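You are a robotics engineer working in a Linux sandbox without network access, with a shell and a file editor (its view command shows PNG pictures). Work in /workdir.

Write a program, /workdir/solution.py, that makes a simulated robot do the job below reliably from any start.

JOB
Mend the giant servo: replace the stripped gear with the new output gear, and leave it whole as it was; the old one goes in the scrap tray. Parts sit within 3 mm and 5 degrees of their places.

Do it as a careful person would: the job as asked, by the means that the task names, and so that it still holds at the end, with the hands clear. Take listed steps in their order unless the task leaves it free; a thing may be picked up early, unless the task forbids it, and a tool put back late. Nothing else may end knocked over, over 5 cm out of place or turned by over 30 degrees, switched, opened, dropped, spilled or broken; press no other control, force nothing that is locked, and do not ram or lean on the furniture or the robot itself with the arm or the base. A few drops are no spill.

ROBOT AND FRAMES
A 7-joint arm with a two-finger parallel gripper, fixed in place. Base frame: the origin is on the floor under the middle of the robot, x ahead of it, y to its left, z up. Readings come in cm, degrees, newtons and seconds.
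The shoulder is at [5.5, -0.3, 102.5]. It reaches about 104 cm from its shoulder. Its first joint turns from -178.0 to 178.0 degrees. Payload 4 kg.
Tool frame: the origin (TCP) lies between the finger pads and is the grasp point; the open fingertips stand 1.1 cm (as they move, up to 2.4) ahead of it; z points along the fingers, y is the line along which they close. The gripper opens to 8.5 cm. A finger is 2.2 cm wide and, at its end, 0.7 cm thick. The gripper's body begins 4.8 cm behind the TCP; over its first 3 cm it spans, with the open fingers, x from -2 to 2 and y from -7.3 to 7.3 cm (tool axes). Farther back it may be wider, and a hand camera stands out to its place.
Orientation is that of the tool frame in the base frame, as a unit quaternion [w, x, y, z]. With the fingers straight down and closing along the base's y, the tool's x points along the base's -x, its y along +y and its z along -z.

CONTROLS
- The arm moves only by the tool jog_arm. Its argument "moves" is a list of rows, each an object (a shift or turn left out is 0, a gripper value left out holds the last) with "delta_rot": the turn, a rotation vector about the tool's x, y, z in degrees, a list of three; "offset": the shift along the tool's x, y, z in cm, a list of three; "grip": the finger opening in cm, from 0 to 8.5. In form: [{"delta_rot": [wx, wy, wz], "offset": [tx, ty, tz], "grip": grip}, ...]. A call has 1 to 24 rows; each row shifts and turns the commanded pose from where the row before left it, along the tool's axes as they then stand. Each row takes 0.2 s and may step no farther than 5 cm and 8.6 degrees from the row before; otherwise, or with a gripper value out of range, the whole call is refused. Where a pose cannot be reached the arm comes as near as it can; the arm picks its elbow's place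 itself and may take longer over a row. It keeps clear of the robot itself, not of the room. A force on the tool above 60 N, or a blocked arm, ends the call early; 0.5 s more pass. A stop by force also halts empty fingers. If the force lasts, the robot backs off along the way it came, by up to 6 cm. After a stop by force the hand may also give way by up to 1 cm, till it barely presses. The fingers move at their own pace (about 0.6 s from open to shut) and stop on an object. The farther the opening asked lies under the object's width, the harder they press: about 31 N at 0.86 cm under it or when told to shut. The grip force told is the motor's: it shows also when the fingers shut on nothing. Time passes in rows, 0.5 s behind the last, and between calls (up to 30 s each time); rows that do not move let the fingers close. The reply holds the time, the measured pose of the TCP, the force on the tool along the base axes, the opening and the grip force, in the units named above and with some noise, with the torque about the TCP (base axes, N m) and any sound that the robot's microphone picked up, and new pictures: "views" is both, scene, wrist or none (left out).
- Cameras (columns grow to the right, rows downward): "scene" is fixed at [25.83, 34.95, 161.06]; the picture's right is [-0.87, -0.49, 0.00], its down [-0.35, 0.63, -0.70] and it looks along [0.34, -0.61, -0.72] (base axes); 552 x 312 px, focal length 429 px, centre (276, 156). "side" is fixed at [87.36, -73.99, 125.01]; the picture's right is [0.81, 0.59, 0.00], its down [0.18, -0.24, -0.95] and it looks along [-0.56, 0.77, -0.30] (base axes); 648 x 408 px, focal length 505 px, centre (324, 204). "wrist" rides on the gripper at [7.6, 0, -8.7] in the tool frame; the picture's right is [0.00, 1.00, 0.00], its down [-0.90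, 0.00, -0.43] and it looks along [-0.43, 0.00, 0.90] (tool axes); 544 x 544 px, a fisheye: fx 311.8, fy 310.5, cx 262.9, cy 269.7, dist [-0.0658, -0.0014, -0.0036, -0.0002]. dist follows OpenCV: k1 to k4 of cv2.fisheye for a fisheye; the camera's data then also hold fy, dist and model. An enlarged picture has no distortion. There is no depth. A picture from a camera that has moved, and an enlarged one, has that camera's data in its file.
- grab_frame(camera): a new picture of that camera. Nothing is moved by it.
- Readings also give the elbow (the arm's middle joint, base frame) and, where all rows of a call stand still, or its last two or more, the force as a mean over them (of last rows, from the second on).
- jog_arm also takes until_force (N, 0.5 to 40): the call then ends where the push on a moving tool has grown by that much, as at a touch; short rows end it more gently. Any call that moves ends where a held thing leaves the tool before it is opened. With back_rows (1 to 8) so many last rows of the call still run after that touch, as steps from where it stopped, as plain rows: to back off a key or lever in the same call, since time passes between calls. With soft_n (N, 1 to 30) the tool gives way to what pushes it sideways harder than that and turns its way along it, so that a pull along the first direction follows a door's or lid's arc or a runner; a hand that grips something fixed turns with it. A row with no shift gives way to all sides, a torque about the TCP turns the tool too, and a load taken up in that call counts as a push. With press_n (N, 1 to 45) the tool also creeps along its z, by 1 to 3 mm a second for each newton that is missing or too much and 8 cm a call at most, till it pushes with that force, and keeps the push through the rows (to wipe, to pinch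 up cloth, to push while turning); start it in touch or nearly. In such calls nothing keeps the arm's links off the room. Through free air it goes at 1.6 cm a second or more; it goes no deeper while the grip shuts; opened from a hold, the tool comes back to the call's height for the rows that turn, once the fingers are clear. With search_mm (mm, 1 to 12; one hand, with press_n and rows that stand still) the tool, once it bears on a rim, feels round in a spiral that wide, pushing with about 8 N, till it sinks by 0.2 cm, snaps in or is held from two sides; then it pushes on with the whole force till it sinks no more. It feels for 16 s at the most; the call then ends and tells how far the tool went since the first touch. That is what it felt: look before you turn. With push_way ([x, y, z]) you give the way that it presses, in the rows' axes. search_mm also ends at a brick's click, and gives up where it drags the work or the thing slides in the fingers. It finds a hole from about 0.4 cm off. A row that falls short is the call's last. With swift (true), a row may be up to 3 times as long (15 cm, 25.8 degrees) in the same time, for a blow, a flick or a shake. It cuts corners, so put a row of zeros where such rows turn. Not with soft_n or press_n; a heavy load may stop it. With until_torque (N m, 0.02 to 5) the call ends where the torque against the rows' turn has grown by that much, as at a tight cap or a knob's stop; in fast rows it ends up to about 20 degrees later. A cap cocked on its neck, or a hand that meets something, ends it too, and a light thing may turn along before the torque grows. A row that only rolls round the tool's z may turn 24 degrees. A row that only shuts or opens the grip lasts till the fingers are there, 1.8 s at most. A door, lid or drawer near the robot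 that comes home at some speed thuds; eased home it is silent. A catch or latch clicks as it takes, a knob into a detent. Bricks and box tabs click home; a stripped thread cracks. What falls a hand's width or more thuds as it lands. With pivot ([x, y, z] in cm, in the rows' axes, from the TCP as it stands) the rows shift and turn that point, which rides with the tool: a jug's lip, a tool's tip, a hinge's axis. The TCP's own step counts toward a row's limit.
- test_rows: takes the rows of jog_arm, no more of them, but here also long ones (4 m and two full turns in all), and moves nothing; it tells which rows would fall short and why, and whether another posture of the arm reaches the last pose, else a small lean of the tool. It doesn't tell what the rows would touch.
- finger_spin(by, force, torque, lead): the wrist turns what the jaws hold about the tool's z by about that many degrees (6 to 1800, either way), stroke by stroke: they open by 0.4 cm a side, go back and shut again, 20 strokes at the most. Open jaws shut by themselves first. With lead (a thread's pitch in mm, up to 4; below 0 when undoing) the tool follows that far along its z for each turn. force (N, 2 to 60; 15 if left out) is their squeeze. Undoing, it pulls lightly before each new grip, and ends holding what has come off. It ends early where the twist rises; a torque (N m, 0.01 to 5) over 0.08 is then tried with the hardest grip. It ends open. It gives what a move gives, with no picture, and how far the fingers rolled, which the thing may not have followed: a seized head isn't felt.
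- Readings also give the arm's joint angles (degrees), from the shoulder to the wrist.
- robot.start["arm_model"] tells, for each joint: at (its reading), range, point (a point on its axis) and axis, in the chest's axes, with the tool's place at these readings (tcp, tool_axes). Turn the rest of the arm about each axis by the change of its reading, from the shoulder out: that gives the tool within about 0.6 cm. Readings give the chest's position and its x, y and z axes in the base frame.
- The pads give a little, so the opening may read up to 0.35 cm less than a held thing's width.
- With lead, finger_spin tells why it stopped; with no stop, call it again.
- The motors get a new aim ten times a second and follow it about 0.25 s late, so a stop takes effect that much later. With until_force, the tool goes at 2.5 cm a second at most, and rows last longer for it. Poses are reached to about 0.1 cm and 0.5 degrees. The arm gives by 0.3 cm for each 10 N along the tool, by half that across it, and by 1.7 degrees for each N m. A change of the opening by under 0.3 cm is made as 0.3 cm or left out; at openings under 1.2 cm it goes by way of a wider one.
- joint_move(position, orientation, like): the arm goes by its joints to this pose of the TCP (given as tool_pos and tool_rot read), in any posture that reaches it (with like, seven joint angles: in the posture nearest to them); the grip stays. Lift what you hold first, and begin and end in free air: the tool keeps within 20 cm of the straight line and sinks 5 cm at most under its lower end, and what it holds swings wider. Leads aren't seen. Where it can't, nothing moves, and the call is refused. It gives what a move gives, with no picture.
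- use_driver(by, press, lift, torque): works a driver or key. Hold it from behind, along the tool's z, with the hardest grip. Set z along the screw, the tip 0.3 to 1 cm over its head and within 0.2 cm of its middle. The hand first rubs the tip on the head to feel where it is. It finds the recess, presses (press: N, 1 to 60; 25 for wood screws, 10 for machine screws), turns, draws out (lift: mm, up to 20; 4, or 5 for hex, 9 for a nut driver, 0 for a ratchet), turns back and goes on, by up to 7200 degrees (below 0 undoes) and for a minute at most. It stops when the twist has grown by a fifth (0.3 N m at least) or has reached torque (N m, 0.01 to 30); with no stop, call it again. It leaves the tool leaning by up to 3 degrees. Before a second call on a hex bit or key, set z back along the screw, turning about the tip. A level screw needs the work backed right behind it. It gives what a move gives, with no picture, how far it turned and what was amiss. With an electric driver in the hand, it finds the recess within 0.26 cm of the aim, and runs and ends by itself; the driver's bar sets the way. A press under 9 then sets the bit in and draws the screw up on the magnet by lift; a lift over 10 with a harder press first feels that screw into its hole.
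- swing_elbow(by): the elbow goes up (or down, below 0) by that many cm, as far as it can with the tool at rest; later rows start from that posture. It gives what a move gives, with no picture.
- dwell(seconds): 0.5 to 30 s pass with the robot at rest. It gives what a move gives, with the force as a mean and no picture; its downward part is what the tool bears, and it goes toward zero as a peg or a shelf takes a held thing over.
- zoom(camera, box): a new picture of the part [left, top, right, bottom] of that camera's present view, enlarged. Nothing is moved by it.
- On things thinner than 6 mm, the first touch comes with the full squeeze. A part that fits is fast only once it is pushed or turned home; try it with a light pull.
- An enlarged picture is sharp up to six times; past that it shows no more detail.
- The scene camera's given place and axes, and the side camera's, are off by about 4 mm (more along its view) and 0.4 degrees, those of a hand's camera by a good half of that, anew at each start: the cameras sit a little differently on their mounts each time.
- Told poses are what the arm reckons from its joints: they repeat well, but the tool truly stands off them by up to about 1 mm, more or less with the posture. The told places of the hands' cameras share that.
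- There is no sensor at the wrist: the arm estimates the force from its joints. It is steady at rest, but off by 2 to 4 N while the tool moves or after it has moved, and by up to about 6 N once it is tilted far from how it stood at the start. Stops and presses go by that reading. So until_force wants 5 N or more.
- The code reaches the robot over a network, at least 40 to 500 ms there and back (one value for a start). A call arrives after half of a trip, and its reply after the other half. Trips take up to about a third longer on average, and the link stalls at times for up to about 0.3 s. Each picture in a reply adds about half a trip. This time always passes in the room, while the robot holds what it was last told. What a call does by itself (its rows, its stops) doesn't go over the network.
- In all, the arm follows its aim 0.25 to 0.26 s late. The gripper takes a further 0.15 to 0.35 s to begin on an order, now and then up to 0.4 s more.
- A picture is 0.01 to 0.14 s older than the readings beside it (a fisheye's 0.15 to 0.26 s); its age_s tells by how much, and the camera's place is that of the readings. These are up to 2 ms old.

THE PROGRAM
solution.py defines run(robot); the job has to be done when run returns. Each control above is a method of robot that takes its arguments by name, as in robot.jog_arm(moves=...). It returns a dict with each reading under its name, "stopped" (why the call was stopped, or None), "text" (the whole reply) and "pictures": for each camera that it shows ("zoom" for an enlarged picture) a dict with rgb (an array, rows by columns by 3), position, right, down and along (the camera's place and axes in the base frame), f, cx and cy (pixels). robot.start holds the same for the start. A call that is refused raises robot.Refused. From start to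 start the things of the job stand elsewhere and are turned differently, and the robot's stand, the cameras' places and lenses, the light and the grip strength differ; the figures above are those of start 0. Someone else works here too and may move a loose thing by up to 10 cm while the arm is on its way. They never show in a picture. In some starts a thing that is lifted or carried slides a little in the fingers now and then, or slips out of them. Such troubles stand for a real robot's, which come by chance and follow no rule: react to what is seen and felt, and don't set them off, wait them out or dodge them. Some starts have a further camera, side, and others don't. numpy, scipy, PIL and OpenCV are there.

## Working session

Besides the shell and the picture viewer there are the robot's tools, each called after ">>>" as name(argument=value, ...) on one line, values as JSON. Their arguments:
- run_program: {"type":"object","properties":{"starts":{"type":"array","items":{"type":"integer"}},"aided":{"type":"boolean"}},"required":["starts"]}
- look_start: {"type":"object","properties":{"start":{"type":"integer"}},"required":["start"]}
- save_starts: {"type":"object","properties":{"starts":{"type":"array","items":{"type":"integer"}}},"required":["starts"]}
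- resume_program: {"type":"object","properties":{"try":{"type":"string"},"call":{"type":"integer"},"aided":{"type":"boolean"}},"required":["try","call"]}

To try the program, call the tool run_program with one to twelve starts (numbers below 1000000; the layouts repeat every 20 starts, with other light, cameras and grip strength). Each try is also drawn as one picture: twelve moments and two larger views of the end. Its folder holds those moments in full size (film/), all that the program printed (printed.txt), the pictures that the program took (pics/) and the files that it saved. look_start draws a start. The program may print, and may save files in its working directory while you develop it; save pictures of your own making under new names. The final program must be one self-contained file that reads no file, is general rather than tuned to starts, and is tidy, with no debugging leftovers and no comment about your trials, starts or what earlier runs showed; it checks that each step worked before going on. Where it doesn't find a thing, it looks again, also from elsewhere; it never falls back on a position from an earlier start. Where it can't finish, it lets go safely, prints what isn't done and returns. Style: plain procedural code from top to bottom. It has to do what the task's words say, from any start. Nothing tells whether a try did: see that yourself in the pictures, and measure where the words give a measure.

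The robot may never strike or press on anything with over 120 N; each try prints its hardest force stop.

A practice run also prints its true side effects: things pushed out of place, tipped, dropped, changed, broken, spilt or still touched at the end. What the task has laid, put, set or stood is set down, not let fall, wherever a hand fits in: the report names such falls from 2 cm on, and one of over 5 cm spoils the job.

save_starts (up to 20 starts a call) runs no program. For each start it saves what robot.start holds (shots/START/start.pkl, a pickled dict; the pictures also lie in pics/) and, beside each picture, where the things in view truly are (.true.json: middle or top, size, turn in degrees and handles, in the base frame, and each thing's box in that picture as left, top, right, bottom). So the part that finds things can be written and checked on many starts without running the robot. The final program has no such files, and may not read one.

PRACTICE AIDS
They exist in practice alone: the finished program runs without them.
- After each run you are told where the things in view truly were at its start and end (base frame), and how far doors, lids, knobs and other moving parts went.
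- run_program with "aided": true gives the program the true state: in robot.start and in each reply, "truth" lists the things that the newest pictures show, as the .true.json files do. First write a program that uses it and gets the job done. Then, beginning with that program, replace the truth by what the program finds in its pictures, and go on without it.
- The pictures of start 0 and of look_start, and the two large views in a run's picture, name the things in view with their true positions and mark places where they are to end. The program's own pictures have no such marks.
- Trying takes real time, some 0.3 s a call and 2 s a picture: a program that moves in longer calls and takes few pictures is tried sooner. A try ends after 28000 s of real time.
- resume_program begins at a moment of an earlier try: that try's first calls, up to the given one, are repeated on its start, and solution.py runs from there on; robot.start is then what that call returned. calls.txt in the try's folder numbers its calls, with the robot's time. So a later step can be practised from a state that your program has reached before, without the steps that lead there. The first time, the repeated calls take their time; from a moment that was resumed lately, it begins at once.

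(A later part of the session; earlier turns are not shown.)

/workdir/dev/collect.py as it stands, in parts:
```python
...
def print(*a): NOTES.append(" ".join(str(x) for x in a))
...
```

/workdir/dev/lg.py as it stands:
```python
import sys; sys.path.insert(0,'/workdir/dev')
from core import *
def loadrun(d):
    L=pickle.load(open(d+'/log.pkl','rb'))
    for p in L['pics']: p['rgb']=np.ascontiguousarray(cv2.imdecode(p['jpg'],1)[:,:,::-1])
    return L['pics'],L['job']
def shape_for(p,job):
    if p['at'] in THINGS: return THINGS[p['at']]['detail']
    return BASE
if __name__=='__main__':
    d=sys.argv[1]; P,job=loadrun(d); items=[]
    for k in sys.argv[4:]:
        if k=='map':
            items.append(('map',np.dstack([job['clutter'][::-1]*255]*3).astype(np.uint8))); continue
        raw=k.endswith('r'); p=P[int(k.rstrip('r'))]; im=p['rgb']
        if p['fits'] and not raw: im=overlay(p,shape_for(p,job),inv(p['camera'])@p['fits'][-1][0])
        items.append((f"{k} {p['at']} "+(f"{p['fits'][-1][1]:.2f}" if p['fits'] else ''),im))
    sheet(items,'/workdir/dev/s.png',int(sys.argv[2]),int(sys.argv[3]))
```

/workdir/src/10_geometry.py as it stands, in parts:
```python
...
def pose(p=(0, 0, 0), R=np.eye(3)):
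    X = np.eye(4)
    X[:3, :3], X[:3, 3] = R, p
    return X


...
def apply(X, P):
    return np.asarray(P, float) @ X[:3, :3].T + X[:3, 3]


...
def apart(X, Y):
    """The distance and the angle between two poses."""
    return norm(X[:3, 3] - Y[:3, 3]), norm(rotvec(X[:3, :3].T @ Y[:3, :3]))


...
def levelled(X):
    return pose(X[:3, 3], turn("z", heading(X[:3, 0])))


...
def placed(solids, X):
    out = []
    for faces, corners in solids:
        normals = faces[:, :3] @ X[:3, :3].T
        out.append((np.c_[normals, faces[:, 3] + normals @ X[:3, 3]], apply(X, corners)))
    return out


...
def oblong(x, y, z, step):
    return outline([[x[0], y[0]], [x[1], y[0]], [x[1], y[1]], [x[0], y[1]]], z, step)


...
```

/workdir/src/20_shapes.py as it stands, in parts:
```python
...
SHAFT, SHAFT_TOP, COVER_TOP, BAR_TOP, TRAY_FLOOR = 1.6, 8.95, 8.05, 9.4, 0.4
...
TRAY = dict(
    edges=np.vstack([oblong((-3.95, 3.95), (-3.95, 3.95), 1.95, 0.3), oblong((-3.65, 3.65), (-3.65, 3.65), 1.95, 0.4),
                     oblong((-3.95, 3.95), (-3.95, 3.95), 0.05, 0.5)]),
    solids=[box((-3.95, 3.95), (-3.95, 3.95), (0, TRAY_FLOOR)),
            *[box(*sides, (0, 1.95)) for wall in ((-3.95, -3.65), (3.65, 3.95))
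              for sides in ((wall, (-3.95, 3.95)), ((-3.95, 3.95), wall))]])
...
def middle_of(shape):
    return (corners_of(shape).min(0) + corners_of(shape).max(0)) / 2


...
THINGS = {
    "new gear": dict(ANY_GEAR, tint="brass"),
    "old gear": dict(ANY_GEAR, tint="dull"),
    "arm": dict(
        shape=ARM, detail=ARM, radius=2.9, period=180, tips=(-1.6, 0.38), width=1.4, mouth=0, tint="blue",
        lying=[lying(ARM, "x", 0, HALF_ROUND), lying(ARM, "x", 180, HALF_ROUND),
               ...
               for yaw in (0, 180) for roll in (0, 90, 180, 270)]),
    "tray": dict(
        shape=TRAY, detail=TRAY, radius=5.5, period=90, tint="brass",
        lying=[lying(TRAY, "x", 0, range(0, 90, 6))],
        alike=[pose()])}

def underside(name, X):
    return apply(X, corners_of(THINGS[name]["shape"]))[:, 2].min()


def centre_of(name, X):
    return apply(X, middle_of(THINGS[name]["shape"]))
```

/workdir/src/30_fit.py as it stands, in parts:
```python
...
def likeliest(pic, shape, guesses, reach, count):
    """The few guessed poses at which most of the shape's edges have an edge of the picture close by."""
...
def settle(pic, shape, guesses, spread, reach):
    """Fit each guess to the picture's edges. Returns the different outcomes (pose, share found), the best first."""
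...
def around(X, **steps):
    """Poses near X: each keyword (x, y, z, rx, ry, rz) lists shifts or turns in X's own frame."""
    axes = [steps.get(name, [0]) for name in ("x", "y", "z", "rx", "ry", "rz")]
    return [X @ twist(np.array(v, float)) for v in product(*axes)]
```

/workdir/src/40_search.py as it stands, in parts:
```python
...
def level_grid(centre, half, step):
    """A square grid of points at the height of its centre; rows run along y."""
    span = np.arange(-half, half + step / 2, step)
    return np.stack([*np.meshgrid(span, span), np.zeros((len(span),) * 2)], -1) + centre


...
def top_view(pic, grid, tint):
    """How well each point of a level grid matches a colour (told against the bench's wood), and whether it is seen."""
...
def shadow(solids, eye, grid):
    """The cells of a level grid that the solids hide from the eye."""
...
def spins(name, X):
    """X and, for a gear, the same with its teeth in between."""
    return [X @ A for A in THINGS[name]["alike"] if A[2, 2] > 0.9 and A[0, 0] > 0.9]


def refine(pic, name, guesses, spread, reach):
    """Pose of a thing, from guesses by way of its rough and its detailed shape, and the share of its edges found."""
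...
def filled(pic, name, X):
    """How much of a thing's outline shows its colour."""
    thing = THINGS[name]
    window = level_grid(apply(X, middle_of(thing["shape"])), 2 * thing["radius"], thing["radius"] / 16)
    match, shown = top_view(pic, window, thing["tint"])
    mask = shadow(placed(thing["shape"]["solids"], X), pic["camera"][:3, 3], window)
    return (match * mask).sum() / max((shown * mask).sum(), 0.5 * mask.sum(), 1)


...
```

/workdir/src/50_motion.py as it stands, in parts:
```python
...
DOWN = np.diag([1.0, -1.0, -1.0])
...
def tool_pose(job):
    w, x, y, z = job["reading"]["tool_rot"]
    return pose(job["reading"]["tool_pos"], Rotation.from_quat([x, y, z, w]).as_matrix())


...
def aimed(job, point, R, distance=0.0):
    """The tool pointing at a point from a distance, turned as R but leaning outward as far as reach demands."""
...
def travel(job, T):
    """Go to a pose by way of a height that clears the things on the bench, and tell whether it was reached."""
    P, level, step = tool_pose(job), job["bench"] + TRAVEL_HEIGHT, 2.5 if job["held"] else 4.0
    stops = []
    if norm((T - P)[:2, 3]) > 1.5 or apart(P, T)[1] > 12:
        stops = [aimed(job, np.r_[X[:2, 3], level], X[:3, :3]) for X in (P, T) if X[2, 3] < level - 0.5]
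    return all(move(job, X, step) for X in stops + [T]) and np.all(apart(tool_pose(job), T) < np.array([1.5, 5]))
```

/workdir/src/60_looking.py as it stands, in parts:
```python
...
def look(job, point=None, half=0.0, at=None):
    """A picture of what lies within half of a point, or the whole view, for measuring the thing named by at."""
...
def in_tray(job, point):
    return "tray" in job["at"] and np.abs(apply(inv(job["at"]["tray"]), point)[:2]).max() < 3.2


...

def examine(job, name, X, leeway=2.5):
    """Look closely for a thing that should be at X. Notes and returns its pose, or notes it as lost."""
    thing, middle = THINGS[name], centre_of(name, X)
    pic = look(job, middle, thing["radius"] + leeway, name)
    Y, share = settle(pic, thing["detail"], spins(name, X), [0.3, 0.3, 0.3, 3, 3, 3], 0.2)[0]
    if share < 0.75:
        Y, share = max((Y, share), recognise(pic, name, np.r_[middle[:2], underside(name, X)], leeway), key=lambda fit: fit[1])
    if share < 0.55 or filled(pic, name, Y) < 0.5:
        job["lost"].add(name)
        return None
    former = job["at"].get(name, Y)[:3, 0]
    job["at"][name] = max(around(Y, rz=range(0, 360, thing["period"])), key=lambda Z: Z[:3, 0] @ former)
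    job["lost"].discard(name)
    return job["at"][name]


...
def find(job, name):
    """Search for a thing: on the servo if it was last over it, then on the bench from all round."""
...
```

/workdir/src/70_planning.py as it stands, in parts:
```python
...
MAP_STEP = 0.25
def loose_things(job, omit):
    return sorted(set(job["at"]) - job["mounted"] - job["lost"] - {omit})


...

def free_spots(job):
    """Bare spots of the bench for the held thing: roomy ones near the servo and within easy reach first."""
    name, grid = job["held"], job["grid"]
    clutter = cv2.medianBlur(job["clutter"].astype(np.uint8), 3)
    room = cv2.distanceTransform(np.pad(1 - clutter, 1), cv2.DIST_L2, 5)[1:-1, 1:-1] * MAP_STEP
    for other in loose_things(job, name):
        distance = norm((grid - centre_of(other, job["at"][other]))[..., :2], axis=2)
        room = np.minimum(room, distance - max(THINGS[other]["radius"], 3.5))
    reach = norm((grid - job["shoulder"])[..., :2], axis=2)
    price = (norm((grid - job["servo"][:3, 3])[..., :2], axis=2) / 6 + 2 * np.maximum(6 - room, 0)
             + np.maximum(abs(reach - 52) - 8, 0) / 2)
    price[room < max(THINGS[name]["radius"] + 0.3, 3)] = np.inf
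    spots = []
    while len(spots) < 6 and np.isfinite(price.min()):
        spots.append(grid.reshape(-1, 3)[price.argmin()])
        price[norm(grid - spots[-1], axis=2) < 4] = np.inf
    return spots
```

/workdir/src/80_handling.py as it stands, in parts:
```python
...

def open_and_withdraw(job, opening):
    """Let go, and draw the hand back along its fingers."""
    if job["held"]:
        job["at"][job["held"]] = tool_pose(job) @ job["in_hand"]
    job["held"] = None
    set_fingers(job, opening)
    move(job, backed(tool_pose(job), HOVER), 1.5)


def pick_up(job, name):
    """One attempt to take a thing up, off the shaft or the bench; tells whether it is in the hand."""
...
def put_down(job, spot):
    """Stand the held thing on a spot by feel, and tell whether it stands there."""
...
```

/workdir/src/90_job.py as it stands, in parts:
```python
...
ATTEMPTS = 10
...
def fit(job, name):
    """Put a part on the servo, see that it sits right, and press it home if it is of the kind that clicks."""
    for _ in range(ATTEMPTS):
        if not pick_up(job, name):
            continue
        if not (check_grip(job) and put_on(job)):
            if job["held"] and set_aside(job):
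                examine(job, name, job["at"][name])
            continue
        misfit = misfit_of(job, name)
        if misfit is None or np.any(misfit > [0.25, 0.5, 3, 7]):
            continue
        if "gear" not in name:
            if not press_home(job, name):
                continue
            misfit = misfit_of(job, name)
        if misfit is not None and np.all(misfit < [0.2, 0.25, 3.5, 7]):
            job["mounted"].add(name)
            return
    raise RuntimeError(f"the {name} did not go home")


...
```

View /workdir/dev/s.png

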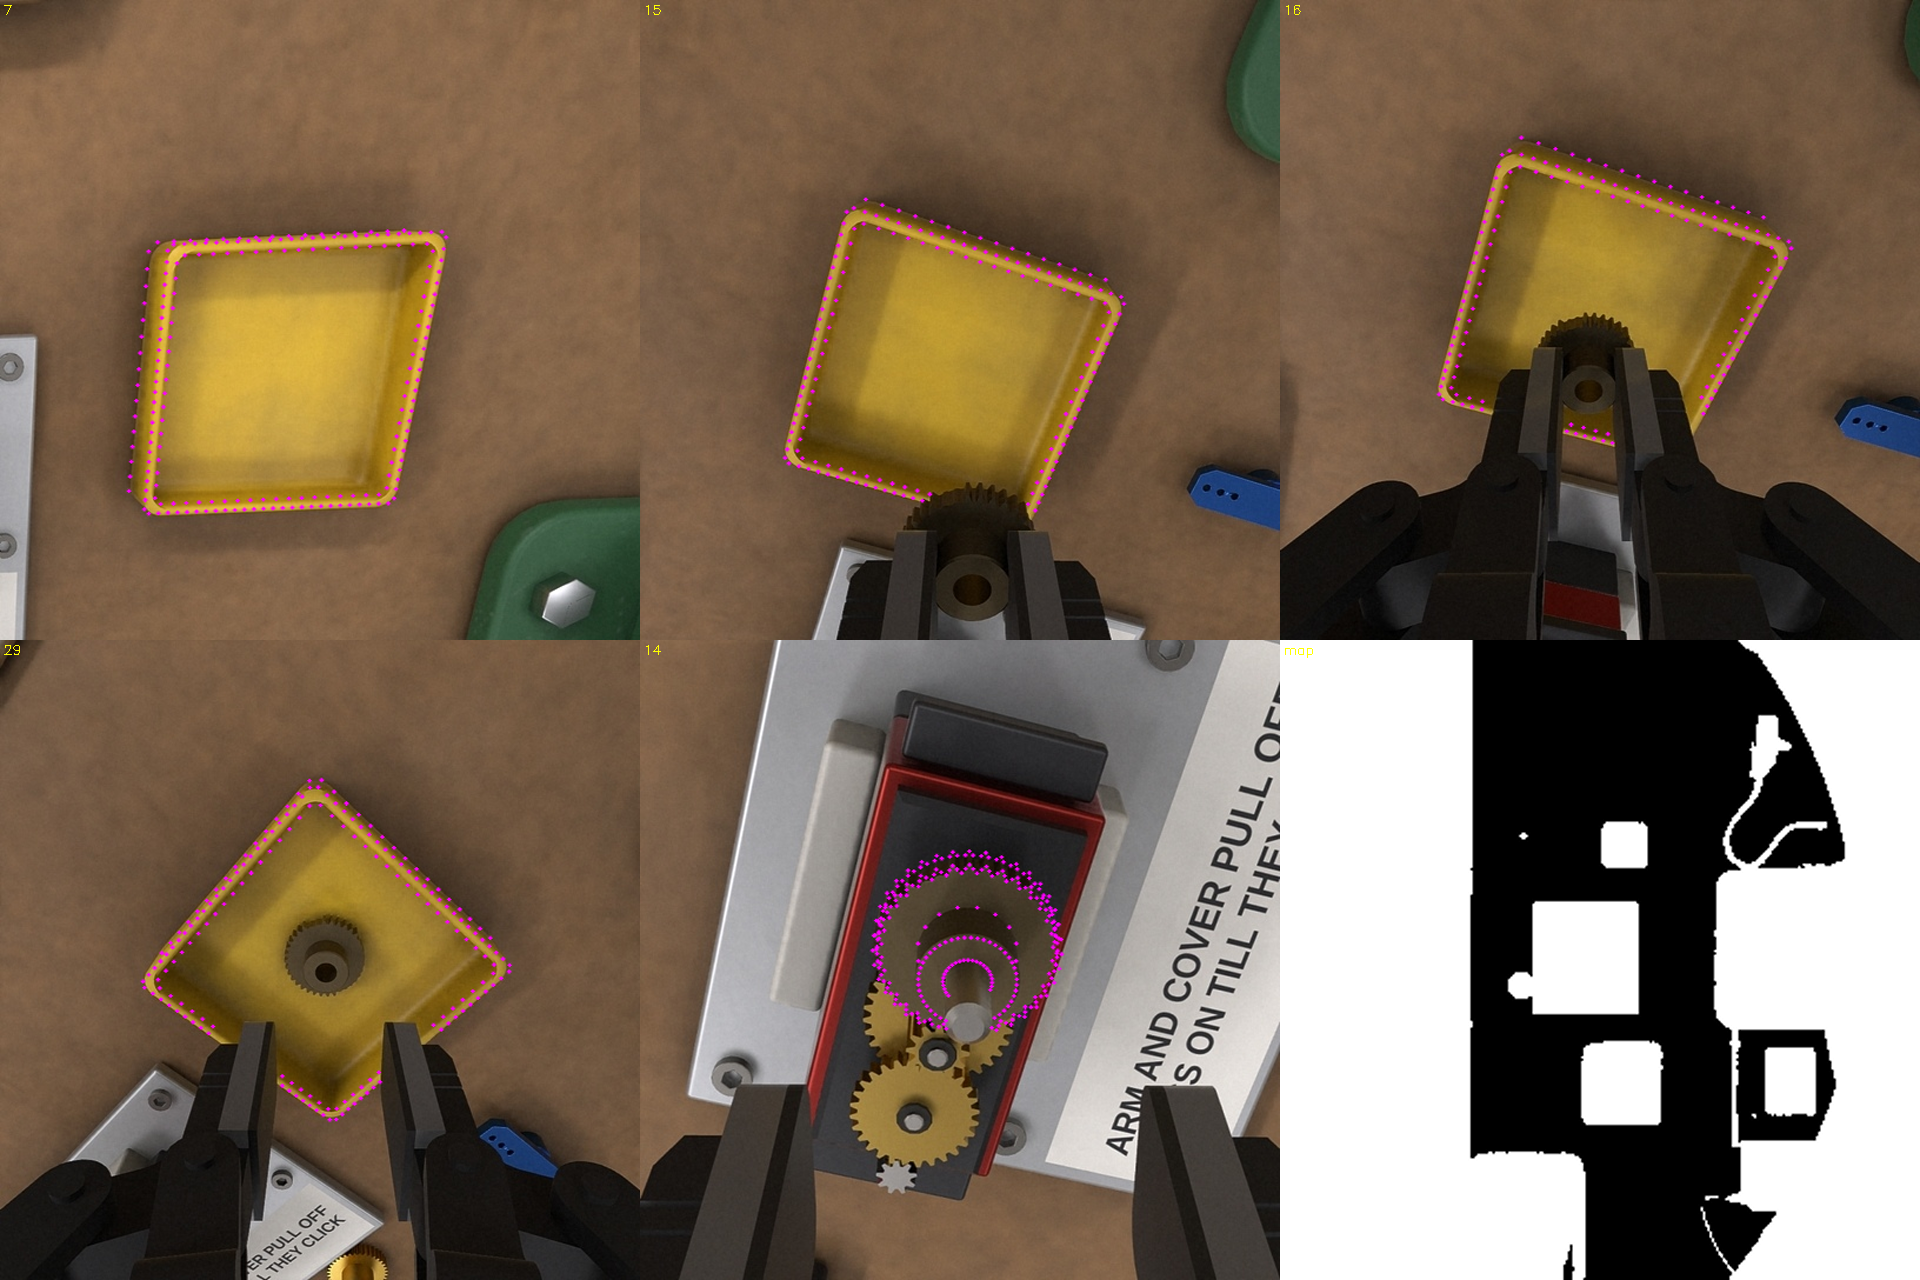

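```bash
cd /workdir && cat > dev/ed.py <<'E'
def sub(f,a,b):
    f='/workdir/src/'+f; s=open(f).read(); assert s.count(a)==1,(f,a,s.count(a)); open(f,'w').write(s.replace(a,b))
def func(f,name,new):
    import re
    f='/workdir/src/'+f; s=open(f).read()
    m=re.search(r'^def '+name+r'\(.*?(?=^\S|\Z)',s[s.index('def '+name+'('):].replace('\ndef ','\n\x00def '),re.S|re.M)
    i=s.index('def '+name+'('); rest=s[i:]
    m=re.search(r'\n\n\n(?=\S)',rest); j=i+(m.start()+1 if m else len(rest))
    open(f,'w').write(s[:i]+new.strip('\n')+'\n'+s[j:] if new.strip() else s[:i]+s[j+2:])
E
python3 - <<'E'
import sys; sys.path.insert(0,'dev')
from ed import *
func('40_search.py','recognise','''
def silhouettes(pic, name, near, leeway):
    """For each way that a thing may lie on the level of near: its poses whose outline best covers the thing's colour."""
    thing, eye = THINGS[name], pic["camera"][:3, 3]
    shape, step = thing["shape"], thing["radius"] / 16
    lift = [0, 0, middle_of(shape)[2]]
    for margin in (int(leeway / step), 8):
        window = level_grid(near + lift, 28 * step, step)
        match, shown = top_view(pic, level_grid(near + lift, (28 + margin) * step, step), thing["tint"])
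        evidence, found = match - np.float32(0.5) * shown, []
        for way, poses in enumerate(thing["lying"]):
            for X in poses:
                mask = shadow(placed(shape["solids"], pose(near) @ X), eye, window)
                _, score, _, (i, j) = cv2.minMaxLoc(cv2.matchTemplate(evidence, mask, cv2.TM_CCORR))
                found.append((score, way, pose(near + step * np.array([i - margin, j - margin, 0])) @ X))
        found.sort(key=lambda f: -f[0])
        near = np.r_[centre_of(name, found[0][2])[:2], near[2]]
    least = max(0.7 * found[0][0], 0)
    return [[X for score, w, X in found if w == way and score > least] for way in range(len(thing["lying"]))]


def recognise(pic, name, X, leeway):
    """Pose of a thing that lies, any way up, about on the level of X and within leeway of it; and how sure that is."""
    thing, foot = THINGS[name], np.r_[centre_of(name, X)[:2], underside(name, X)]
    if name == "tray":
        # Its edges are rounded, so it goes by its colour alone.
        poses = silhouettes(pic, name, foot, leeway)[0]
        return (poses[0], filled(pic, name, poses[0]) ** 2) if poses else (X, 0.0)
    best = settle(pic, thing["detail"], spins(name, X), [0.3, 0.3, 0.3, 3, 3, 3], 0.2)[0]
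    if best[1] < 0.75:
        reach = 0.1 + thing["radius"] / 16
        guesses = [Y for poses in silhouettes(pic, name, foot, leeway) for Y in likeliest(pic, thing["shape"], poses, reach, 3)]
        if guesses:
            best = max(best, refine(pic, name, guesses, [0.4, 0.4, 0.4, 6, 6, 6], reach), key=lambda fit: fit[1])
    return best if filled(pic, name, best[0]) > 0.5 else (X, 0.0)
''')
sub('40_search.py','''level_grid(apply(X, middle_of(thing["shape"])), 2 *''','''level_grid(centre_of(name, X), 2 *''')
func('60_looking.py','examine','''
def examine(job, name, X, leeway=2.5):
    """Look closely for a thing that should be at X. Notes and returns its pose, or notes it as lost."""
    thing = THINGS[name]
    Y, share = recognise(look(job, centre_of(name, X), thing["radius"] + leeway, name), name, X, leeway)
    if share < 0.5:
        job["lost"].add(name)
        job["mounted"].discard(name)
        return None
    former = job["at"].get(name, Y)[:3, 0]
    job["at"][name] = max(around(Y, rz=range(0, 360, thing["period"])), key=lambda Z: Z[:3, 0] @ former)
    job["lost"].discard(name)
    return job["at"][name]
''')
sub('20_shapes.py','''    "tray": dict(
        shape=TRAY, detail=TRAY, radius=5.5, period=90, tint="brass",
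        lying=[lying(TRAY, "x", 0, range(0, 90, 6))],
        alike=[pose()])}''','''    "tray": dict(shape=TRAY, radius=5.5, period=90, tint="brass", lying=[lying(TRAY, "x", 0, range(0, 90, 6))])}''')
sub('20_shapes.py','''    edges=np.vstack([oblong((-3.95, 3.95), (-3.95, 3.95), 1.95, 0.3), oblong((-3.65, 3.65), (-3.65, 3.65), 1.95, 0.4),
                     oblong((-3.95, 3.95), (-3.95, 3.95), 0.05, 0.5)]),''','''    edges=np.vstack([oblong((-r, r), (-r, r), 1.95, 0.4) for r in (3.65, 3.95)]),''')
func('70_planning.py','free_spots','''
def room_in(clutter):
    """How far each cell of the map is from the nearest clutter."""
    return cv2.distanceTransform(np.pad(1 - clutter, 1), cv2.DIST_L2, 5)[1:-1, 1:-1] * MAP_STEP


def free_spots(job):
    """Bare spots for the held thing: first the roomy ones near the servo, in easy reach and away from bulky things."""
    name, grid = job["held"], job["grid"]
    clutter = cv2.medianBlur(job["clutter"].astype(np.uint8), 3)
    bulky = cv2.morphologyEx(clutter, cv2.MORPH_OPEN, np.ones((int(7 / MAP_STEP),) * 2))
    room = room_in(clutter)
    for other in loose_things(job, name):
        distance = norm((grid - centre_of(other, job["at"][other]))[..., :2], axis=2)
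        room = np.minimum(room, distance - max(THINGS[other]["radius"], 3.5))
    reach = norm((grid - job["shoulder"])[..., :2], axis=2)
    price = (norm((grid - job["servo"][:3, 3])[..., :2], axis=2) / 6 + 2 * np.maximum(5.5 - room, 0)
             + np.maximum(11 - room_in(bulky), 0) + np.maximum(abs(reach - 52) - 10, 0) / 2)
    price[room < max(THINGS[name]["radius"] + 0.3, 3)] = np.inf
    spots = []
    while len(spots) < 6 and np.isfinite(price.min()):
        spots.append(grid.reshape(-1, 3)[price.argmin()])
        price[norm(grid - spots[-1], axis=2) < 4] = np.inf
    return spots
''')
sub('80_handling.py','''            open_and_withdraw(job, opening)
            return True''','''            open_and_withdraw(job, opening)
            job["mounted"].add(name)
            return True''')
sub('90_job.py','''            job["mounted"].add(name)
''','')
func('90_job.py','scrap','''
def check_tray(job):
    """See where the tray stands, and tell whether that is where it was."""
    before = job["at"]["tray"]
    if examine(job, "tray", before) is None:
        find(job, "tray")
    return apart(before, job["at"]["tray"])[0] < 1


def scrap(job, name):
    """Stand a thing in the tray, and see that it is there."""
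    for _ in range(ATTEMPTS):
        if job["held"] or pick_up(job, name):
            above = aimed(job, apply(job["at"]["tray"], [0, 0, 8]), levelled(tool_pose(job))[:3, :3] @ DOWN)
            if travel(job, above) and check_tray(job) and put_down(job, apply(job["at"]["tray"], [0, 0, TRAY_FLOOR])):
                examine(job, name, job["at"][name])
        if not job["held"]:
            check_tray(job)
            if name in job["lost"]:
                find(job, name)
            if in_tray(job, centre_of(name, job["at"][name])):
                return
    raise RuntimeError(f"the {name} did not get into the tray")
''')
E
sed -i 's|^def _best().*|def _best(): return f"p{len(_P) - 1} share " + (f"{_P[-1]['"'"'fits'"'"'][0][1]:.2f}/{_P[-1]['"'"'fits'"'"'][-1][1]:.2f}" if _P[-1]["fits"] else "-")|' dev/wrap.py
cat > dev/sum.py <<'E'
import sys,re,glob,json
for d in sorted(sum([glob.glob('/workdir/runs/'+a+'*') for a in sys.argv[1:]],[])):
    try: L=open(d+'/notes.txt').read().splitlines()
    except: print(d,'no notes'); continue
    heads=[l.split()[0] for l in L if l.strip()]
    print('==',d.split('/')[-1],L[-1],{k:heads.count(k) for k in ('pick_up','find','put_on','line_up','set_aside','press_home')})
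    for l in L:
        flag=any(k in l for k in ('NONE','LOST','FAILED','->','None','False','out of reach','Traceback','Error','thud','stopped in'))
        m=re.search(r'share ([\d.]+)/([\d.]+)',l)
        if m and max(float(m[1]),float(m[2]))<(0.58 if 'old gear' in l or 'grip' in l else 0.65): flag=True
        m=re.search(r'TRUE d(\[.*?\])',l)
        if m and max(map(abs,json.loads(m[1])))>(0.7 if 'tray' in l else 0.25): flag=True
        m=re.search(r'misfit .* (\[.*\])',l)
        if m and any(a>b for a,b in zip(json.loads(m[1]),(0.1,0.25,1.5,3))): flag=True
        m=re.search(r'plan_grip.* lean (\d+)',l)
        if m and int(m[1])>4: flag=True
        if flag: print('  ',l.strip()[:230])
E
dev/build.sh wrap
```

```text
1338 lines
```

>>> run_program(starts=[7,14,16,19], aided=true)

```text
start 7: the program ran to its end; ended at 373 s after 210 calls; force stops 0; side effects: none; picture: runs/010_start7/film.png
truly, at the start (base frame, cm): output gear middle [47.9, -48.4, 86.9], turned 147.0 degrees; gear cover middle [52.0, -43.5, 92.5], turned 135.0 degrees; output arm middle [50.8, -42.4, 94.7], turned 135.0 degrees; scrap tray top [40.7, -35.7, 86.4], turned 135.0 degrees; soldering iron middle [18.6, -43.6, 90.3], turned 135.0 degrees; solder reel middle [14.6, -35.1, 87.2], turned 155.0 degrees; fume fan switch middle [0.2, -55.3, 99.9], turned to -12.0 degrees (shut -12.0, open 12.0); brass wool middle [8.7, -41.9, 87.8], slid to -0.0 (shut 0.0, open 1.2); soldering iron cord middle [8.5, -38.5, 86.7]; iron stand middle [18.7, -43.5, 88.6], turned 135.0 degrees; brass wool tin middle [8.7, -41.9, 87.2], turned 135.0 degrees; green splitter board middle [27.6, -48.8, 86.7], turned 135.0 degrees; fan rotor middle [3.1, -58.0, 93.4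], turned to 0.0 degrees (shut 0.0, open 360.0); flux brush middle [31.6, -44.1, 86.4], turned -45.0 degrees; flux jar lid middle [21.4, -56.1, 88.4], turned 135.0 degrees; fume fan middle [3.0, -58.1, 92.8], turned 135.0 degrees
truly, at the end (base frame, cm): output gear middle [50.8, -42.3, 93.0], turned -48.0 degrees; gear cover middle [52.0, -43.5, 92.5], turned 135.0 degrees; output arm middle [50.8, -42.4, 94.7], turned 135.0 degrees; stripped gear middle [40.5, -35.7, 87.1], turned 131.0 degrees; scrap tray top [40.7, -35.7, 86.4], turned 135.0 degrees; scrap tray middle [40.7, -35.7, 87.0], turned 135.0 degrees; bench scale tare button middle [38.3, -50.8, 87.9], slid to -0.0 (shut 0.0, open 0.2); spare part peg middle [59.0, -54.1, 87.2], turned 135.0 degrees; flux brush middle [31.6, -44.1, 86.4], turned -45.0 degrees; bench scale middle [36.1, -60.8, 86.9], turned 135.0 degrees; test servo lead middle [49.8, -65.9, 86.1]; green splitter board middle [27.6, -48.8, 86.7], turned 135.0 degrees; servo horn middle [54.4, -71.2, 90.1], turned to 20.0 degrees (shut -62.0, open 62.0); soldering iron middle [18.6, -43.6, 90.3], turned 135.0 degrees; vice jaw middle [40.3, -12.0, 93.0], slid to 0.0 (shut 0.0, open 8.0); black test servo middle [55.5, -71.8, 87.9], turned 135.0 degrees
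truly, parts that move: fume fan switch turns from -12 (shut) to 12 (open) degrees: -12 at the start, -12 to -12 on the way, -12 at the end; brass wool slides from 0 (shut) to 12 (open) mm: -0 at the start, -0 to -0 on the way, -0 at the end; fan rotor turns from 0 (shut) to 360 (open) degrees: 0 at the start, 0 to 0 on the way, 0 at the end; bench scale tare button slides from 0 (shut) to 2 (open) mm: -0 at the start, -0 to -0 on the way, -0 at the end; vice jaw slides from 0 (shut) to 80 (open) mm: 0 at the start, 0 to 0 on the way, 0 at the end; servo horn turns from -62 (shut) to 62 (open) degrees: 20 at the start, 20 to 20 on the way, 20 at the end; vice screw bar turns from 0 (shut) to -200 (open) degrees: 0 at the start, 0 to 0 on the way, 0 at the end
The servo is mended and closed, and the stripped gear is in the scrap tray.

start 14: the program ran to its end; ended at 317 s after 164 calls; force stops 0; side effects: none; picture: runs/010_start14/film.png
truly, at the start (base frame, cm): output gear middle [67.9, -3.4, 87.3], turned 67.0 degrees; gear cover middle [64.0, -2.5, 92.5], turned -90.0 degrees; output arm middle [64.0, -4.1, 94.7], turned -90.0 degrees; scrap tray top [66.5, -16.0, 86.4], turned -90.0 degrees; spare part peg middle [66.5, 10.0, 87.2], turned -90.0 degrees
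truly, at the end (base frame, cm): output gear middle [64.0, -4.1, 93.0], turned -3.0 degrees; gear cover middle [75.5, 11.1, 87.6], turned -54.0 degrees; output arm middle [60.4, 16.2, 86.6], turned -90.0 degrees; stripped gear middle [66.7, -15.9, 87.1], turned -83.0 degrees; scrap tray top [66.5, -16.0, 86.4], turned -90.0 degrees; spare part peg middle [66.5, 10.0, 87.2], turned -90.0 degrees; servo horn middle [81.9, 18.8, 90.1], turned to 20.0 degrees (shut -62.0, open 62.0); test servo lead middle [81.4, 11.8, 86.1]; bench scale tare button middle [78.9, -7.0, 87.9], slid to -0.0 (shut 0.0, open 0.2); black test servo middle [81.5, 20.0, 87.9], turned -90.0 degrees; scrap tray middle [66.5, -16.0, 87.0], turned -90.0 degrees; bench scale middle [87.5, -1.5, 86.9], turned -90.0 degrees; test servo plug middle [88.3, 12.5, 86.1], turned -37.0 degrees; flux brush middle [78.8, -16.5, 86.4], turned 90.0 degrees; tester knob middle [92.3, 19.8, 89.4], turned to -0.0 degrees (shut -120.0, open 120.0); green splitter board middle [85.0, -16.0, 86.7], turned -90.0 degrees
truly, parts that move: bench scale tare button slides from 0 (shut) to 2 (open) mm: -0 at the start, -0 to -0 on the way, -0 at the end; servo horn turns from -62 (shut) to 62 (open) degrees: 20 at the start, 20 to 20 on the way, 20 at the end; vice jaw slides from 0 (shut) to 80 (open) mm: 0 at the start, 0 to 0 on the way, 0 at the end; vice screw bar turns from 0 (shut) to -200 (open) degrees: 0 at the start, 0 to 0 on the way, 0 at the end; aileron trim knob turns from -90 (shut) to 90 (open) degrees: -0 at the start, -0 to -0 on the way, -0 at the end; tester knob turns from -120 (shut) to 120 (open) degrees: -0 at the start, -0 to -0 on the way, -0 at the end; tester switch turns from -12 (shut)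 to 12 (open) degrees: -12 at the start, -12 to -12 on the way, -12 at the end; aileron stick turns from 0 (shut) to 25 (open) degrees: 0 at the start, 0 to 0 on the way, 0 at the end
Stopped, because the cover lies where the hand cannot take it. Not done: put the cover back, put the arm back.

start 16: the program ran to its end; ended at 278 s after 178 calls; force stops 0; side effects: none; picture: runs/010_start16/film.png
truly, at the start (base frame, cm): output gear middle [76.3, 9.4, 86.7], turned -86.0 degrees; gear cover middle [69.0, -7.5, 92.5], turned -90.0 degrees; output arm middle [69.0, -9.1, 94.7], turned -90.0 degrees; scrap tray top [67.9, -18.7, 86.4], turned 5.0 degrees
truly, at the end (base frame, cm): output gear middle [69.0, -9.1, 93.0], turned 177.0 degrees; gear cover middle [69.0, -7.5, 92.5], turned -90.0 degrees; output arm middle [69.0, -9.1, 94.7], turned -90.0 degrees; stripped gear middle [67.8, -18.5, 87.1], turned -104.0 degrees; scrap tray top [67.9, -18.7, 86.4], turned 5.0 degrees; scrap tray middle [67.9, -18.7, 87.0], turned 5.0 degrees; bench scale tare button middle [83.9, -12.0, 87.9], slid to -0.0 (shut 0.0, open 0.2); spare part peg middle [71.5, 5.0, 87.2], turned -90.0 degrees; flux brush middle [83.8, -21.5, 86.4], turned 90.0 degrees; bench scale middle [92.5, -6.5, 86.9], turned -90.0 degrees; test servo lead middle [86.4, 6.9, 86.1]; green splitter board middle [90.0, -21.0, 86.7], turned -90.0 degrees; servo horn middle [86.9, 13.9, 90.1], turned to 20.0 degrees (shut -62.0, open 62.0); soldering iron middle [92.7, -31.0, 90.3], turned -90.0 degrees; vice jaw middle [55.0, -38.0, 93.0], slid to 0.0 (shut 0.0, open 8.0); black test servo middle [86.5, 15.0, 87.9], turned -90.0 degrees
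truly, parts that move: bench scale tare button slides from 0 (shut) to 2 (open) mm: -0 at the start, -0 to -0 on the way, -0 at the end; servo horn turns from -62 (shut) to 62 (open) degrees: 20 at the start, 20 to 20 on the way, 20 at the end; vice jaw slides from 0 (shut) to 80 (open) mm: 0 at the start, 0 to 0 on the way, 0 at the end; vice screw bar turns from 0 (shut) to -200 (open) degrees: 0 at the start, 0 to 0 on the way, 0 at the end; aileron trim knob turns from -90 (shut) to 90 (open) degrees: -0 at the start, -0 to -0 on the way, -0 at the end; tester knob turns from -120 (shut) to 120 (open) degrees: -0 at the start, -0 to -0 on the way, -0 at the end; tester switch turns from -12 (shut) to 12 (open) degrees: -12 at the start, -12 to -12 on the way, -12 at the end; aileron stick turns from 0 (shut) to 25 (open) degrees: 0 at the start, 0 to 0 on the way, 0 at the end
The servo is mended and closed, and the stripped gear is in the scrap tray.

start 19: the program ran to its end; ended at 269 s after 175 calls; force stops 0; side effects: none; picture: runs/010_start19/film.png
truly, at the start (base frame, cm): output gear middle [57.0, 14.1, 87.2], turned 134.0 degrees; gear cover middle [54.0, -2.5, 92.5], turned -90.0 degrees; output arm middle [54.0, -4.1, 94.7], turned -90.0 degrees; scrap tray top [56.5, -16.0, 86.4], turned -90.0 degrees; spare part peg middle [52.8, 13.7, 87.2], turned -56.0 degrees
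truly, at the end (base frame, cm): output gear middle [54.0, -4.1, 93.0], turned 27.0 degrees; gear cover middle [54.0, -2.5, 92.5], turned -90.0 degrees; output arm middle [54.0, -4.1, 94.7], turned -90.0 degrees; stripped gear middle [56.2, -15.9, 87.1], turned -68.0 degrees; scrap tray top [56.5, -16.0, 86.4], turned -90.0 degrees; scrap tray middle [56.5, -16.0, 87.0], turned -90.0 degrees; bench scale tare button middle [68.9, -7.0, 87.9], slid to -0.0 (shut 0.0, open 0.2); spare part peg middle [52.8, 13.7, 87.2], turned -56.0 degrees; flux brush middle [68.8, -16.5, 86.4], turned 90.0 degrees; bench scale middle [77.5, -1.5, 86.9], turned -90.0 degrees; test servo lead middle [71.4, 11.9, 86.1]; green splitter board middle [75.0, -16.0, 86.7], turned -90.0 degrees; servo horn middle [71.9, 18.9, 90.1], turned to 20.0 degrees (shut -62.0, open 62.0); soldering iron middle [77.7, -26.0, 90.3], turned -90.0 degrees; vice jaw middle [40.0, -33.0, 93.0], slid to 0.0 (shut 0.0, open 8.0); black test servo middle [71.5, 20.0, 87.9], turned -90.0 degrees
truly, parts that move: bench scale tare button slides from 0 (shut) to 2 (open) mm: -0 at the start, -0 to -0 on the way, -0 at the end; vice jaw slides from 0 (shut) to 80 (open) mm: 0 at the start, 0 to 0 on the way, 0 at the end; servo horn turns from -62 (shut) to 62 (open) degrees: 20 at the start, 20 to 20 on the way, 20 at the end; aileron trim knob turns from -90 (shut) to 90 (open) degrees: -0 at the start, -0 to -0 on the way, -0 at the end; tester knob turns from -120 (shut) to 120 (open) degrees: -0 at the start, -0 to -0 on the way, -0 at the end; tester switch turns from -12 (shut) to 12 (open) degrees: -12 at the start, -12 to -12 on the way, -12 at the end; aileron stick turns from 0 (shut) to 25 (open)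 degrees: 0 at the start, 0 to 0 on the way, 0 at the end; transmitter switch turns from -12 (shut) to 12 (open) degrees: -12 at the start, -12 to -12 on the way, -12 at the end
The servo is mended and closed, and the stripped gear is in the scrap tray.
```

```bash
cd /workdir && python3 dev/sum.py 010
```

```text
== 010_start14 cpu 84 t 317.4 pics 46 calls 164 {'pick_up': 8, 'find': 5, 'put_on': 2, 'line_up': 1, 'set_aside': 2, 'press_home': 0}
   examine new gear p9 share 0.74/0.77 fill 0.88 [67.93, -3.47, 87.19] h0.2 t173.8 TRUE d[-0.04, -0.09, -0.81] dyaw-67 tilt0
   LOST {'old gear'}
   -> pick_up False
   plan_grip new gear w2.6 lean 10 post [59.0, 1.0, 54.0, 9.0]
   #103 t208.9 [68.3, -3.43, 91.69] F [0.5, 1.3, 1.8] gap 0.0  stopped in row 6: the held thing left the tool; the commanded pose is now the measured one
   LOST {'new gear'}
   -> pick_up False
   examine new gear p24 share 0.14/0.37 fill 0.72 NONE at [64.0, -4.2, 92.3]
   examine new gear p26 share 0.11/0.34 fill 0.60 NONE at [68.1, -3.7, 86.0]
   examine new gear p27 share 0.07/0.11 fill 1.00 NONE at [69.1, -13.2, 86.4]
   examine new gear p28 share 0.09/0.27 fill 1.00 NONE at [63.6, -13.2, 86.4]
   examine new gear p29 share 0.07/0.17 fill 1.00 NONE at [69.1, -19.2, 86.0]
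   plan_grip new gear w1.35 lean 11 post [67.0, 10.0, 81.0, -30.0]
   #154 t291.2 [65.23, 2.67, 100.52] F [-0.4, 1.2, 2.3] gap 0.0  stopped in row 7: the held thing left the tool; the commanded pose is now the measured one ['heard: thud']
   LOST {'cover'}
   TRAVEL FAILED [5.42, 7.27] joints [11.3, 42.0, 20.5, 53.6, -13.3, 86.3, -77.6] post [65.0, 0.0, 83.0, -88.0]
   -> put_on False
   examine cover p43 share 0.14/0.41 fill 0.88 NONE at [66.9, 9.7, 86.0]
   examine cover p44 share 0.32/0.65 fill 0.67 [65.08, 1.84, 90.08] h-0.0 t172.3 TRUE d[-10.62, -9.24, 0.97] dyaw54 tilt177
   plan_grip cover w6.8 lean 60 post [68.0, 50.0, 101.0, -118.0]
   examine cover p45 share 0.16/0.55 fill 0.79 [62.75, 1.99, 89.92] h173.6 t94.2 TRUE d[-11.23, -9.13, 2.21] dyaw-132 tilt177
== 010_start16 cpu 39 t 277.6 pics 47 calls 178 {'pick_up': 6, 'find': 2, 'put_on': 3, 'line_up': 3, 'set_aside': 2, 'press_home': 2}
   grip True p11 share 0.63/0.64 H [1.68, -0.02, 3.2] z[-0.1, 0.0, -0.99] TRUE d[0.01, -0.02, -0.39] dyaw-1 tilt2
   plan_grip new gear w1.35 lean 11 post [67.0, 3.0, 67.0, -18.0]
== 010_start19 cpu 33 t 268.8 pics 47 calls 175 {'pick_up': 6, 'find': 2, 'put_on': 3, 'line_up': 3, 'set_aside': 2, 'press_home': 2}
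   plan_grip new gear w1.35 lean 17 post [64.0, 7.0, 87.0, -11.0]
== 010_start7 cpu 55 t 373.2 pics 55 calls 210 {'pick_up': 7, 'find': 3, 'put_on': 4, 'line_up': 4, 'set_aside': 3, 'press_home': 2}
   plan_grip new gear w2.6 lean 55 post [70.0, 49.0, 99.0, 119.0]
   -> put_on False
   examine new gear p22 share 0.44/0.44 fill 0.00 NONE at [41.6, -45.6, 87.9]
   #104 t215.6 [39.55, -46.19, 105.84] F [1.4, -3.0, -2.1] gap 8.53   ['out of reach, approached as far as the arm can: row 14 (row 14: joint 6 at its end (1 is at the shoulder); short by 0.3 cm and 3.0 degrees)']
   TRAVEL FAILED [4.72, 51.35] joints [-65.1, 54.9, -22.8, 21.9, 3.2, 117.4, -48.9] post [69.0, 0.0, 101.0, 0.0]
   grip True p49 share 0.64/0.65 H [1.74, 0.04, 2.94] z[-0.14, 0.0, -0.99] TRUE d[-0.0, -0.07, -0.34] dyaw1 tilt2
```

```bash
cd /workdir && cut -c1-210 runs/010_start14/notes.txt | sed -n '8,200p' | grep -v plan_release; cat runs/010_start14/printed.txt | head; python3 dev/lg.py runs/010_start14 4 480 9 9r 16 17 22 23r 24 26 42r 43 44 45
```

```text
find tray #17 t44.3
  examine tray p7 share - fill 0.93 [66.23, -16.25, 85.99] h0.0 t0.0 TRUE d[-0.27, -0.25, -0.03] dyaw90 tilt0
find new gear #21 t47.1
  examine new gear p9 share 0.74/0.77 fill 0.88 [67.93, -3.47, 87.19] h0.2 t173.8 TRUE d[-0.04, -0.09, -0.81] dyaw-67 tilt0
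take_off arm #25 t50.8
  pick_up arm #25 t50.8
    plan_grip arm w1.4 lean 2 post [62.0, 2.0, 76.0, 6.0]
    examine arm p10 share 0.75/0.75 fill 0.88 [63.94, -4.12, 94.1] h-0.1 t1.7 TRUE d[-0.07, -0.03, 0.05] dyaw-0 tilt0
    #32 t64.9 [62.33, -4.23, 98.61] F [-1.0, 1.2, 2.3] gap 1.4   ['heard: pop']
  set_aside  #32 t64.9
    grip True p11 share 0.73/0.73 H [1.45, 0.05, 2.91] z[0.02, -0.0, -1.0] TRUE d[-0.13, -0.06, -0.1] dyaw0 tilt1
    #38 t75.3 [58.76, 16.25, 88.81] F [-0.5, 0.5, 1.5] gap 1.4  TOUCH 
take_off cover #40 t78.3
  pick_up cover #40 t78.3
    plan_grip cover w3.4 lean 0 post [62.0, 0.0, 74.0, -88.0]
    examine cover p12 share 0.93/0.93 fill 0.86 [63.97, -2.52, 91.02] h-90.1 t0.2 TRUE d[-0.03, -0.01, 0.04] dyaw-0 tilt0
    #49 t95.1 [63.94, -2.49, 99.05] F [-0.5, 3.2, -0.2] gap 3.41   ['heard: pop']
  set_aside  #49 t95.1
    grip True p13 share 0.30/0.84 H [0.02, 0.08, 3.69] z[0.01, 0.0, -1.0] TRUE d[-0.05, 0.03, -0.01] dyaw0 tilt1
    #55 t107.8 [69.01, 18.57, 89.68] F [-0.3, 1.1, 3.3] gap 3.41  TOUCH 
scrap old gear #57 t110.8
  pick_up old gear #57 t110.8
    plan_grip old gear w1.35 lean 0 post [63.0, 0.0, 76.0, -71.0]
    examine old gear p14 share 0.62/0.63 fill 0.88 [63.96, -4.12, 92.28] h-86.7 t0.3 TRUE d[-0.04, -0.03, -0.02] dyaw3 tilt0
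    LOST {'old gear'}
  -> pick_up False
  examine tray p15 share - fill 0.92 [66.57, -16.25, 85.99] h0.0 t0.0 TRUE d[0.07, -0.25, -0.03] dyaw90 tilt0
  find old gear #69 t131.0
    examine old gear p16 share 0.71/0.70 fill 0.88 [63.97, -4.13, 92.3] h-83.0 t0.2 TRUE d[-0.04, -0.03, 0.0] dyaw13 tilt0
  pick_up old gear #71 t134.2
    plan_grip old gear w1.35 lean 0 post [63.0, 0.0, 75.0, -94.0]
    examine old gear p17 share 0.68/0.67 fill 0.89 [63.99, -4.13, 92.3] h-82.9 t0.2 TRUE d[-0.01, -0.03, -0.0] dyaw13 tilt0
  examine tray p18 share - fill 0.96 [66.57, -15.91, 85.99] h0.0 t0.0 TRUE d[0.07, 0.09, -0.03] dyaw90 tilt0
  grip True p19 share 0.77/0.77 H [0.03, 0.03, 3.22] z[-0.0, 0.02, -1.0] TRUE d[-0.01, 0.02, -0.01] dyaw24 tilt1
  #87 t165.2 [66.72, -15.89, 89.6] F [-0.1, 2.3, 2.6] gap 1.4  TOUCH 
  examine old gear p20 share 0.75/0.74 fill 0.74 [66.63, -15.89, 86.36] h-59.9 t0.1 TRUE d[-0.07, 0.01, -0.04] dyaw23 tilt0
  examine tray p21 share - fill 0.87 [66.57, -15.91, 85.99] h0.0 t0.0 TRUE d[0.07, 0.09, -0.03] dyaw90 tilt0
fit new gear #91 t168.2
  pick_up new gear #91 t168.2
    plan_grip new gear w2.6 lean 10 post [59.0, 1.0, 54.0, 9.0]
    examine new gear p22 share 0.71/0.83 fill 0.95 [67.89, -3.46, 86.5] h0.3 t0.1 TRUE d[-0.01, -0.06, -0.1] dyaw-67 tilt0
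    plan_grip new gear w1.35 lean 0 post [65.0, 0.0, 73.0, 4.0]
    examine new gear p23 share 0.85/0.85 fill 0.95 [67.84, -3.46, 86.55] h0.3 t0.1 TRUE d[-0.06, -0.06, -0.05] dyaw-67 tilt0
    #103 t208.9 [68.3, -3.43, 91.69] F [0.5, 1.3, 1.8] gap 0.0  stopped in row 6: the held thing left the tool; the commanded pose is now the measured one 
    LOST {'new gear'}
  -> pick_up False
  pick_up new gear #105 t212.3
    find new gear #105 t212.3
      examine new gear p24 share 0.14/0.37 fill 0.72 NONE at [64.0, -4.2, 92.3]
      examine new gear p26 share 0.11/0.34 fill 0.60 NONE at [68.1, -3.7, 86.0]
      examine new gear p27 share 0.07/0.11 fill 1.00 NONE at [69.1, -13.2, 86.4]
      examine new gear p28 share 0.09/0.27 fill 1.00 NONE at [63.6, -13.2, 86.4]
      examine new gear p29 share 0.07/0.17 fill 1.00 NONE at [69.1, -19.2, 86.0]
      examine new gear p31 share 0.18/0.80 fill 0.94 [68.31, -3.31, 86.41] h1.6 t22.8 TRUE d[-0.02, -0.11, -0.05] dyaw-68 tilt23
    plan_grip new gear w1.35 lean 11 post [67.0, 10.0, 81.0, -30.0]
    examine new gear p32 share 0.82/0.82 fill 0.89 [68.25, -3.3, 86.42] h1.6 t22.3 TRUE d[-0.08, -0.1, -0.03] dyaw-68 tilt23
  grip True p33 share 0.83/0.83 H [-0.94, 0.1, 3.34] z[0.39, -0.01, -0.92] TRUE d[-0.04, -0.07, -0.04] dyaw-69 tilt23
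  put_on  #127 t253.6
    grip True p34 share 0.85/0.85 H [-0.89, 0.08, 3.33] z[0.39, -0.01, -0.92] TRUE d[-0.07, -0.08, -0.07] dyaw-57 tilt0
    servo p35 share 0.97/0.97 shaft [0.0, -0.01, -0.01]
    grip True p36 share 0.81/0.81 H [-0.85, 0.05, 3.33] z[0.39, -0.0, -0.92] TRUE d[-0.04, 0.0, 0.05] dyaw-47 tilt0
    servo p37 share 0.98/0.98 shaft [-0.01, 0.0, -0.01]
    line_up T [64.1, -3.66, 95.68] off [0.0, -0.01]
    #138 t269.7 [64.07, -3.68, 95.69] F [-1.3, 1.2, 0.4] gap 1.36  TOUCH 
  servo p38 share 0.76/0.76 shaft [-0.02, -0.01, -0.01]
  examine new gear p39 share 0.76/0.76 fill 0.92 [63.95, -4.22, 92.33] h-50.2 t0.1 TRUE d[-0.05, -0.12, 0.03] dyaw-47 tilt0
  misfit new gear [0.04, 0.05, 0.0, 0.1]
fit cover #142 t272.5
  pick_up cover #142 t272.5
    plan_grip cover w3.4 lean 0 post [68.0, 0.0, 79.0, -76.0]
    examine cover p40 share 0.86/0.86 fill 0.90 [69.01, 18.44, 85.96] h-59.9 t0.2 TRUE d[-0.1, -0.06, -0.02] dyaw0 tilt0
  grip True p41 share 0.81/0.81 H [-0.04, 0.09, 3.3] z[0.0, 0.0, -1.0] TRUE d[-0.11, -0.04, -0.02] dyaw0 tilt0
  put_on  #152 t287.1
    #154 t291.2 [65.23, 2.67, 100.52] F [-0.4, 1.2, 2.3] gap 0.0  stopped in row 7: the held thing left the tool; the commanded pose is now the measured one ['heard: thud']
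    LOST {'cover'}
    TRAVEL FAILED [5.42, 7.27] joints [11.3, 42.0, 20.5, 53.6, -13.3, 86.3, -77.6] post [65.0, 0.0, 83.0, -88.0]
  -> put_on False
  pick_up cover #154 t291.2
    find cover #154 t291.2
      examine cover p43 share 0.14/0.41 fill 0.88 NONE at [66.9, 9.7, 86.0]
      examine cover p44 share 0.32/0.65 fill 0.67 [65.08, 1.84, 90.08] h-0.0 t172.3 TRUE d[-10.62, -9.24, 0.97] dyaw54 tilt177
    plan_grip cover w6.8 lean 60 post [68.0, 50.0, 101.0, -118.0]
    examine cover p45 share 0.16/0.55 fill 0.79 [62.75, 1.99, 89.92] h173.6 t94.2 TRUE d[-11.23, -9.13, 2.21] dyaw-132 tilt177
cpu 84 t 317.4 pics 46 calls 164
Stopped, because the cover lies where the hand cannot take it. Not done: put the cover back, put the arm back.
```

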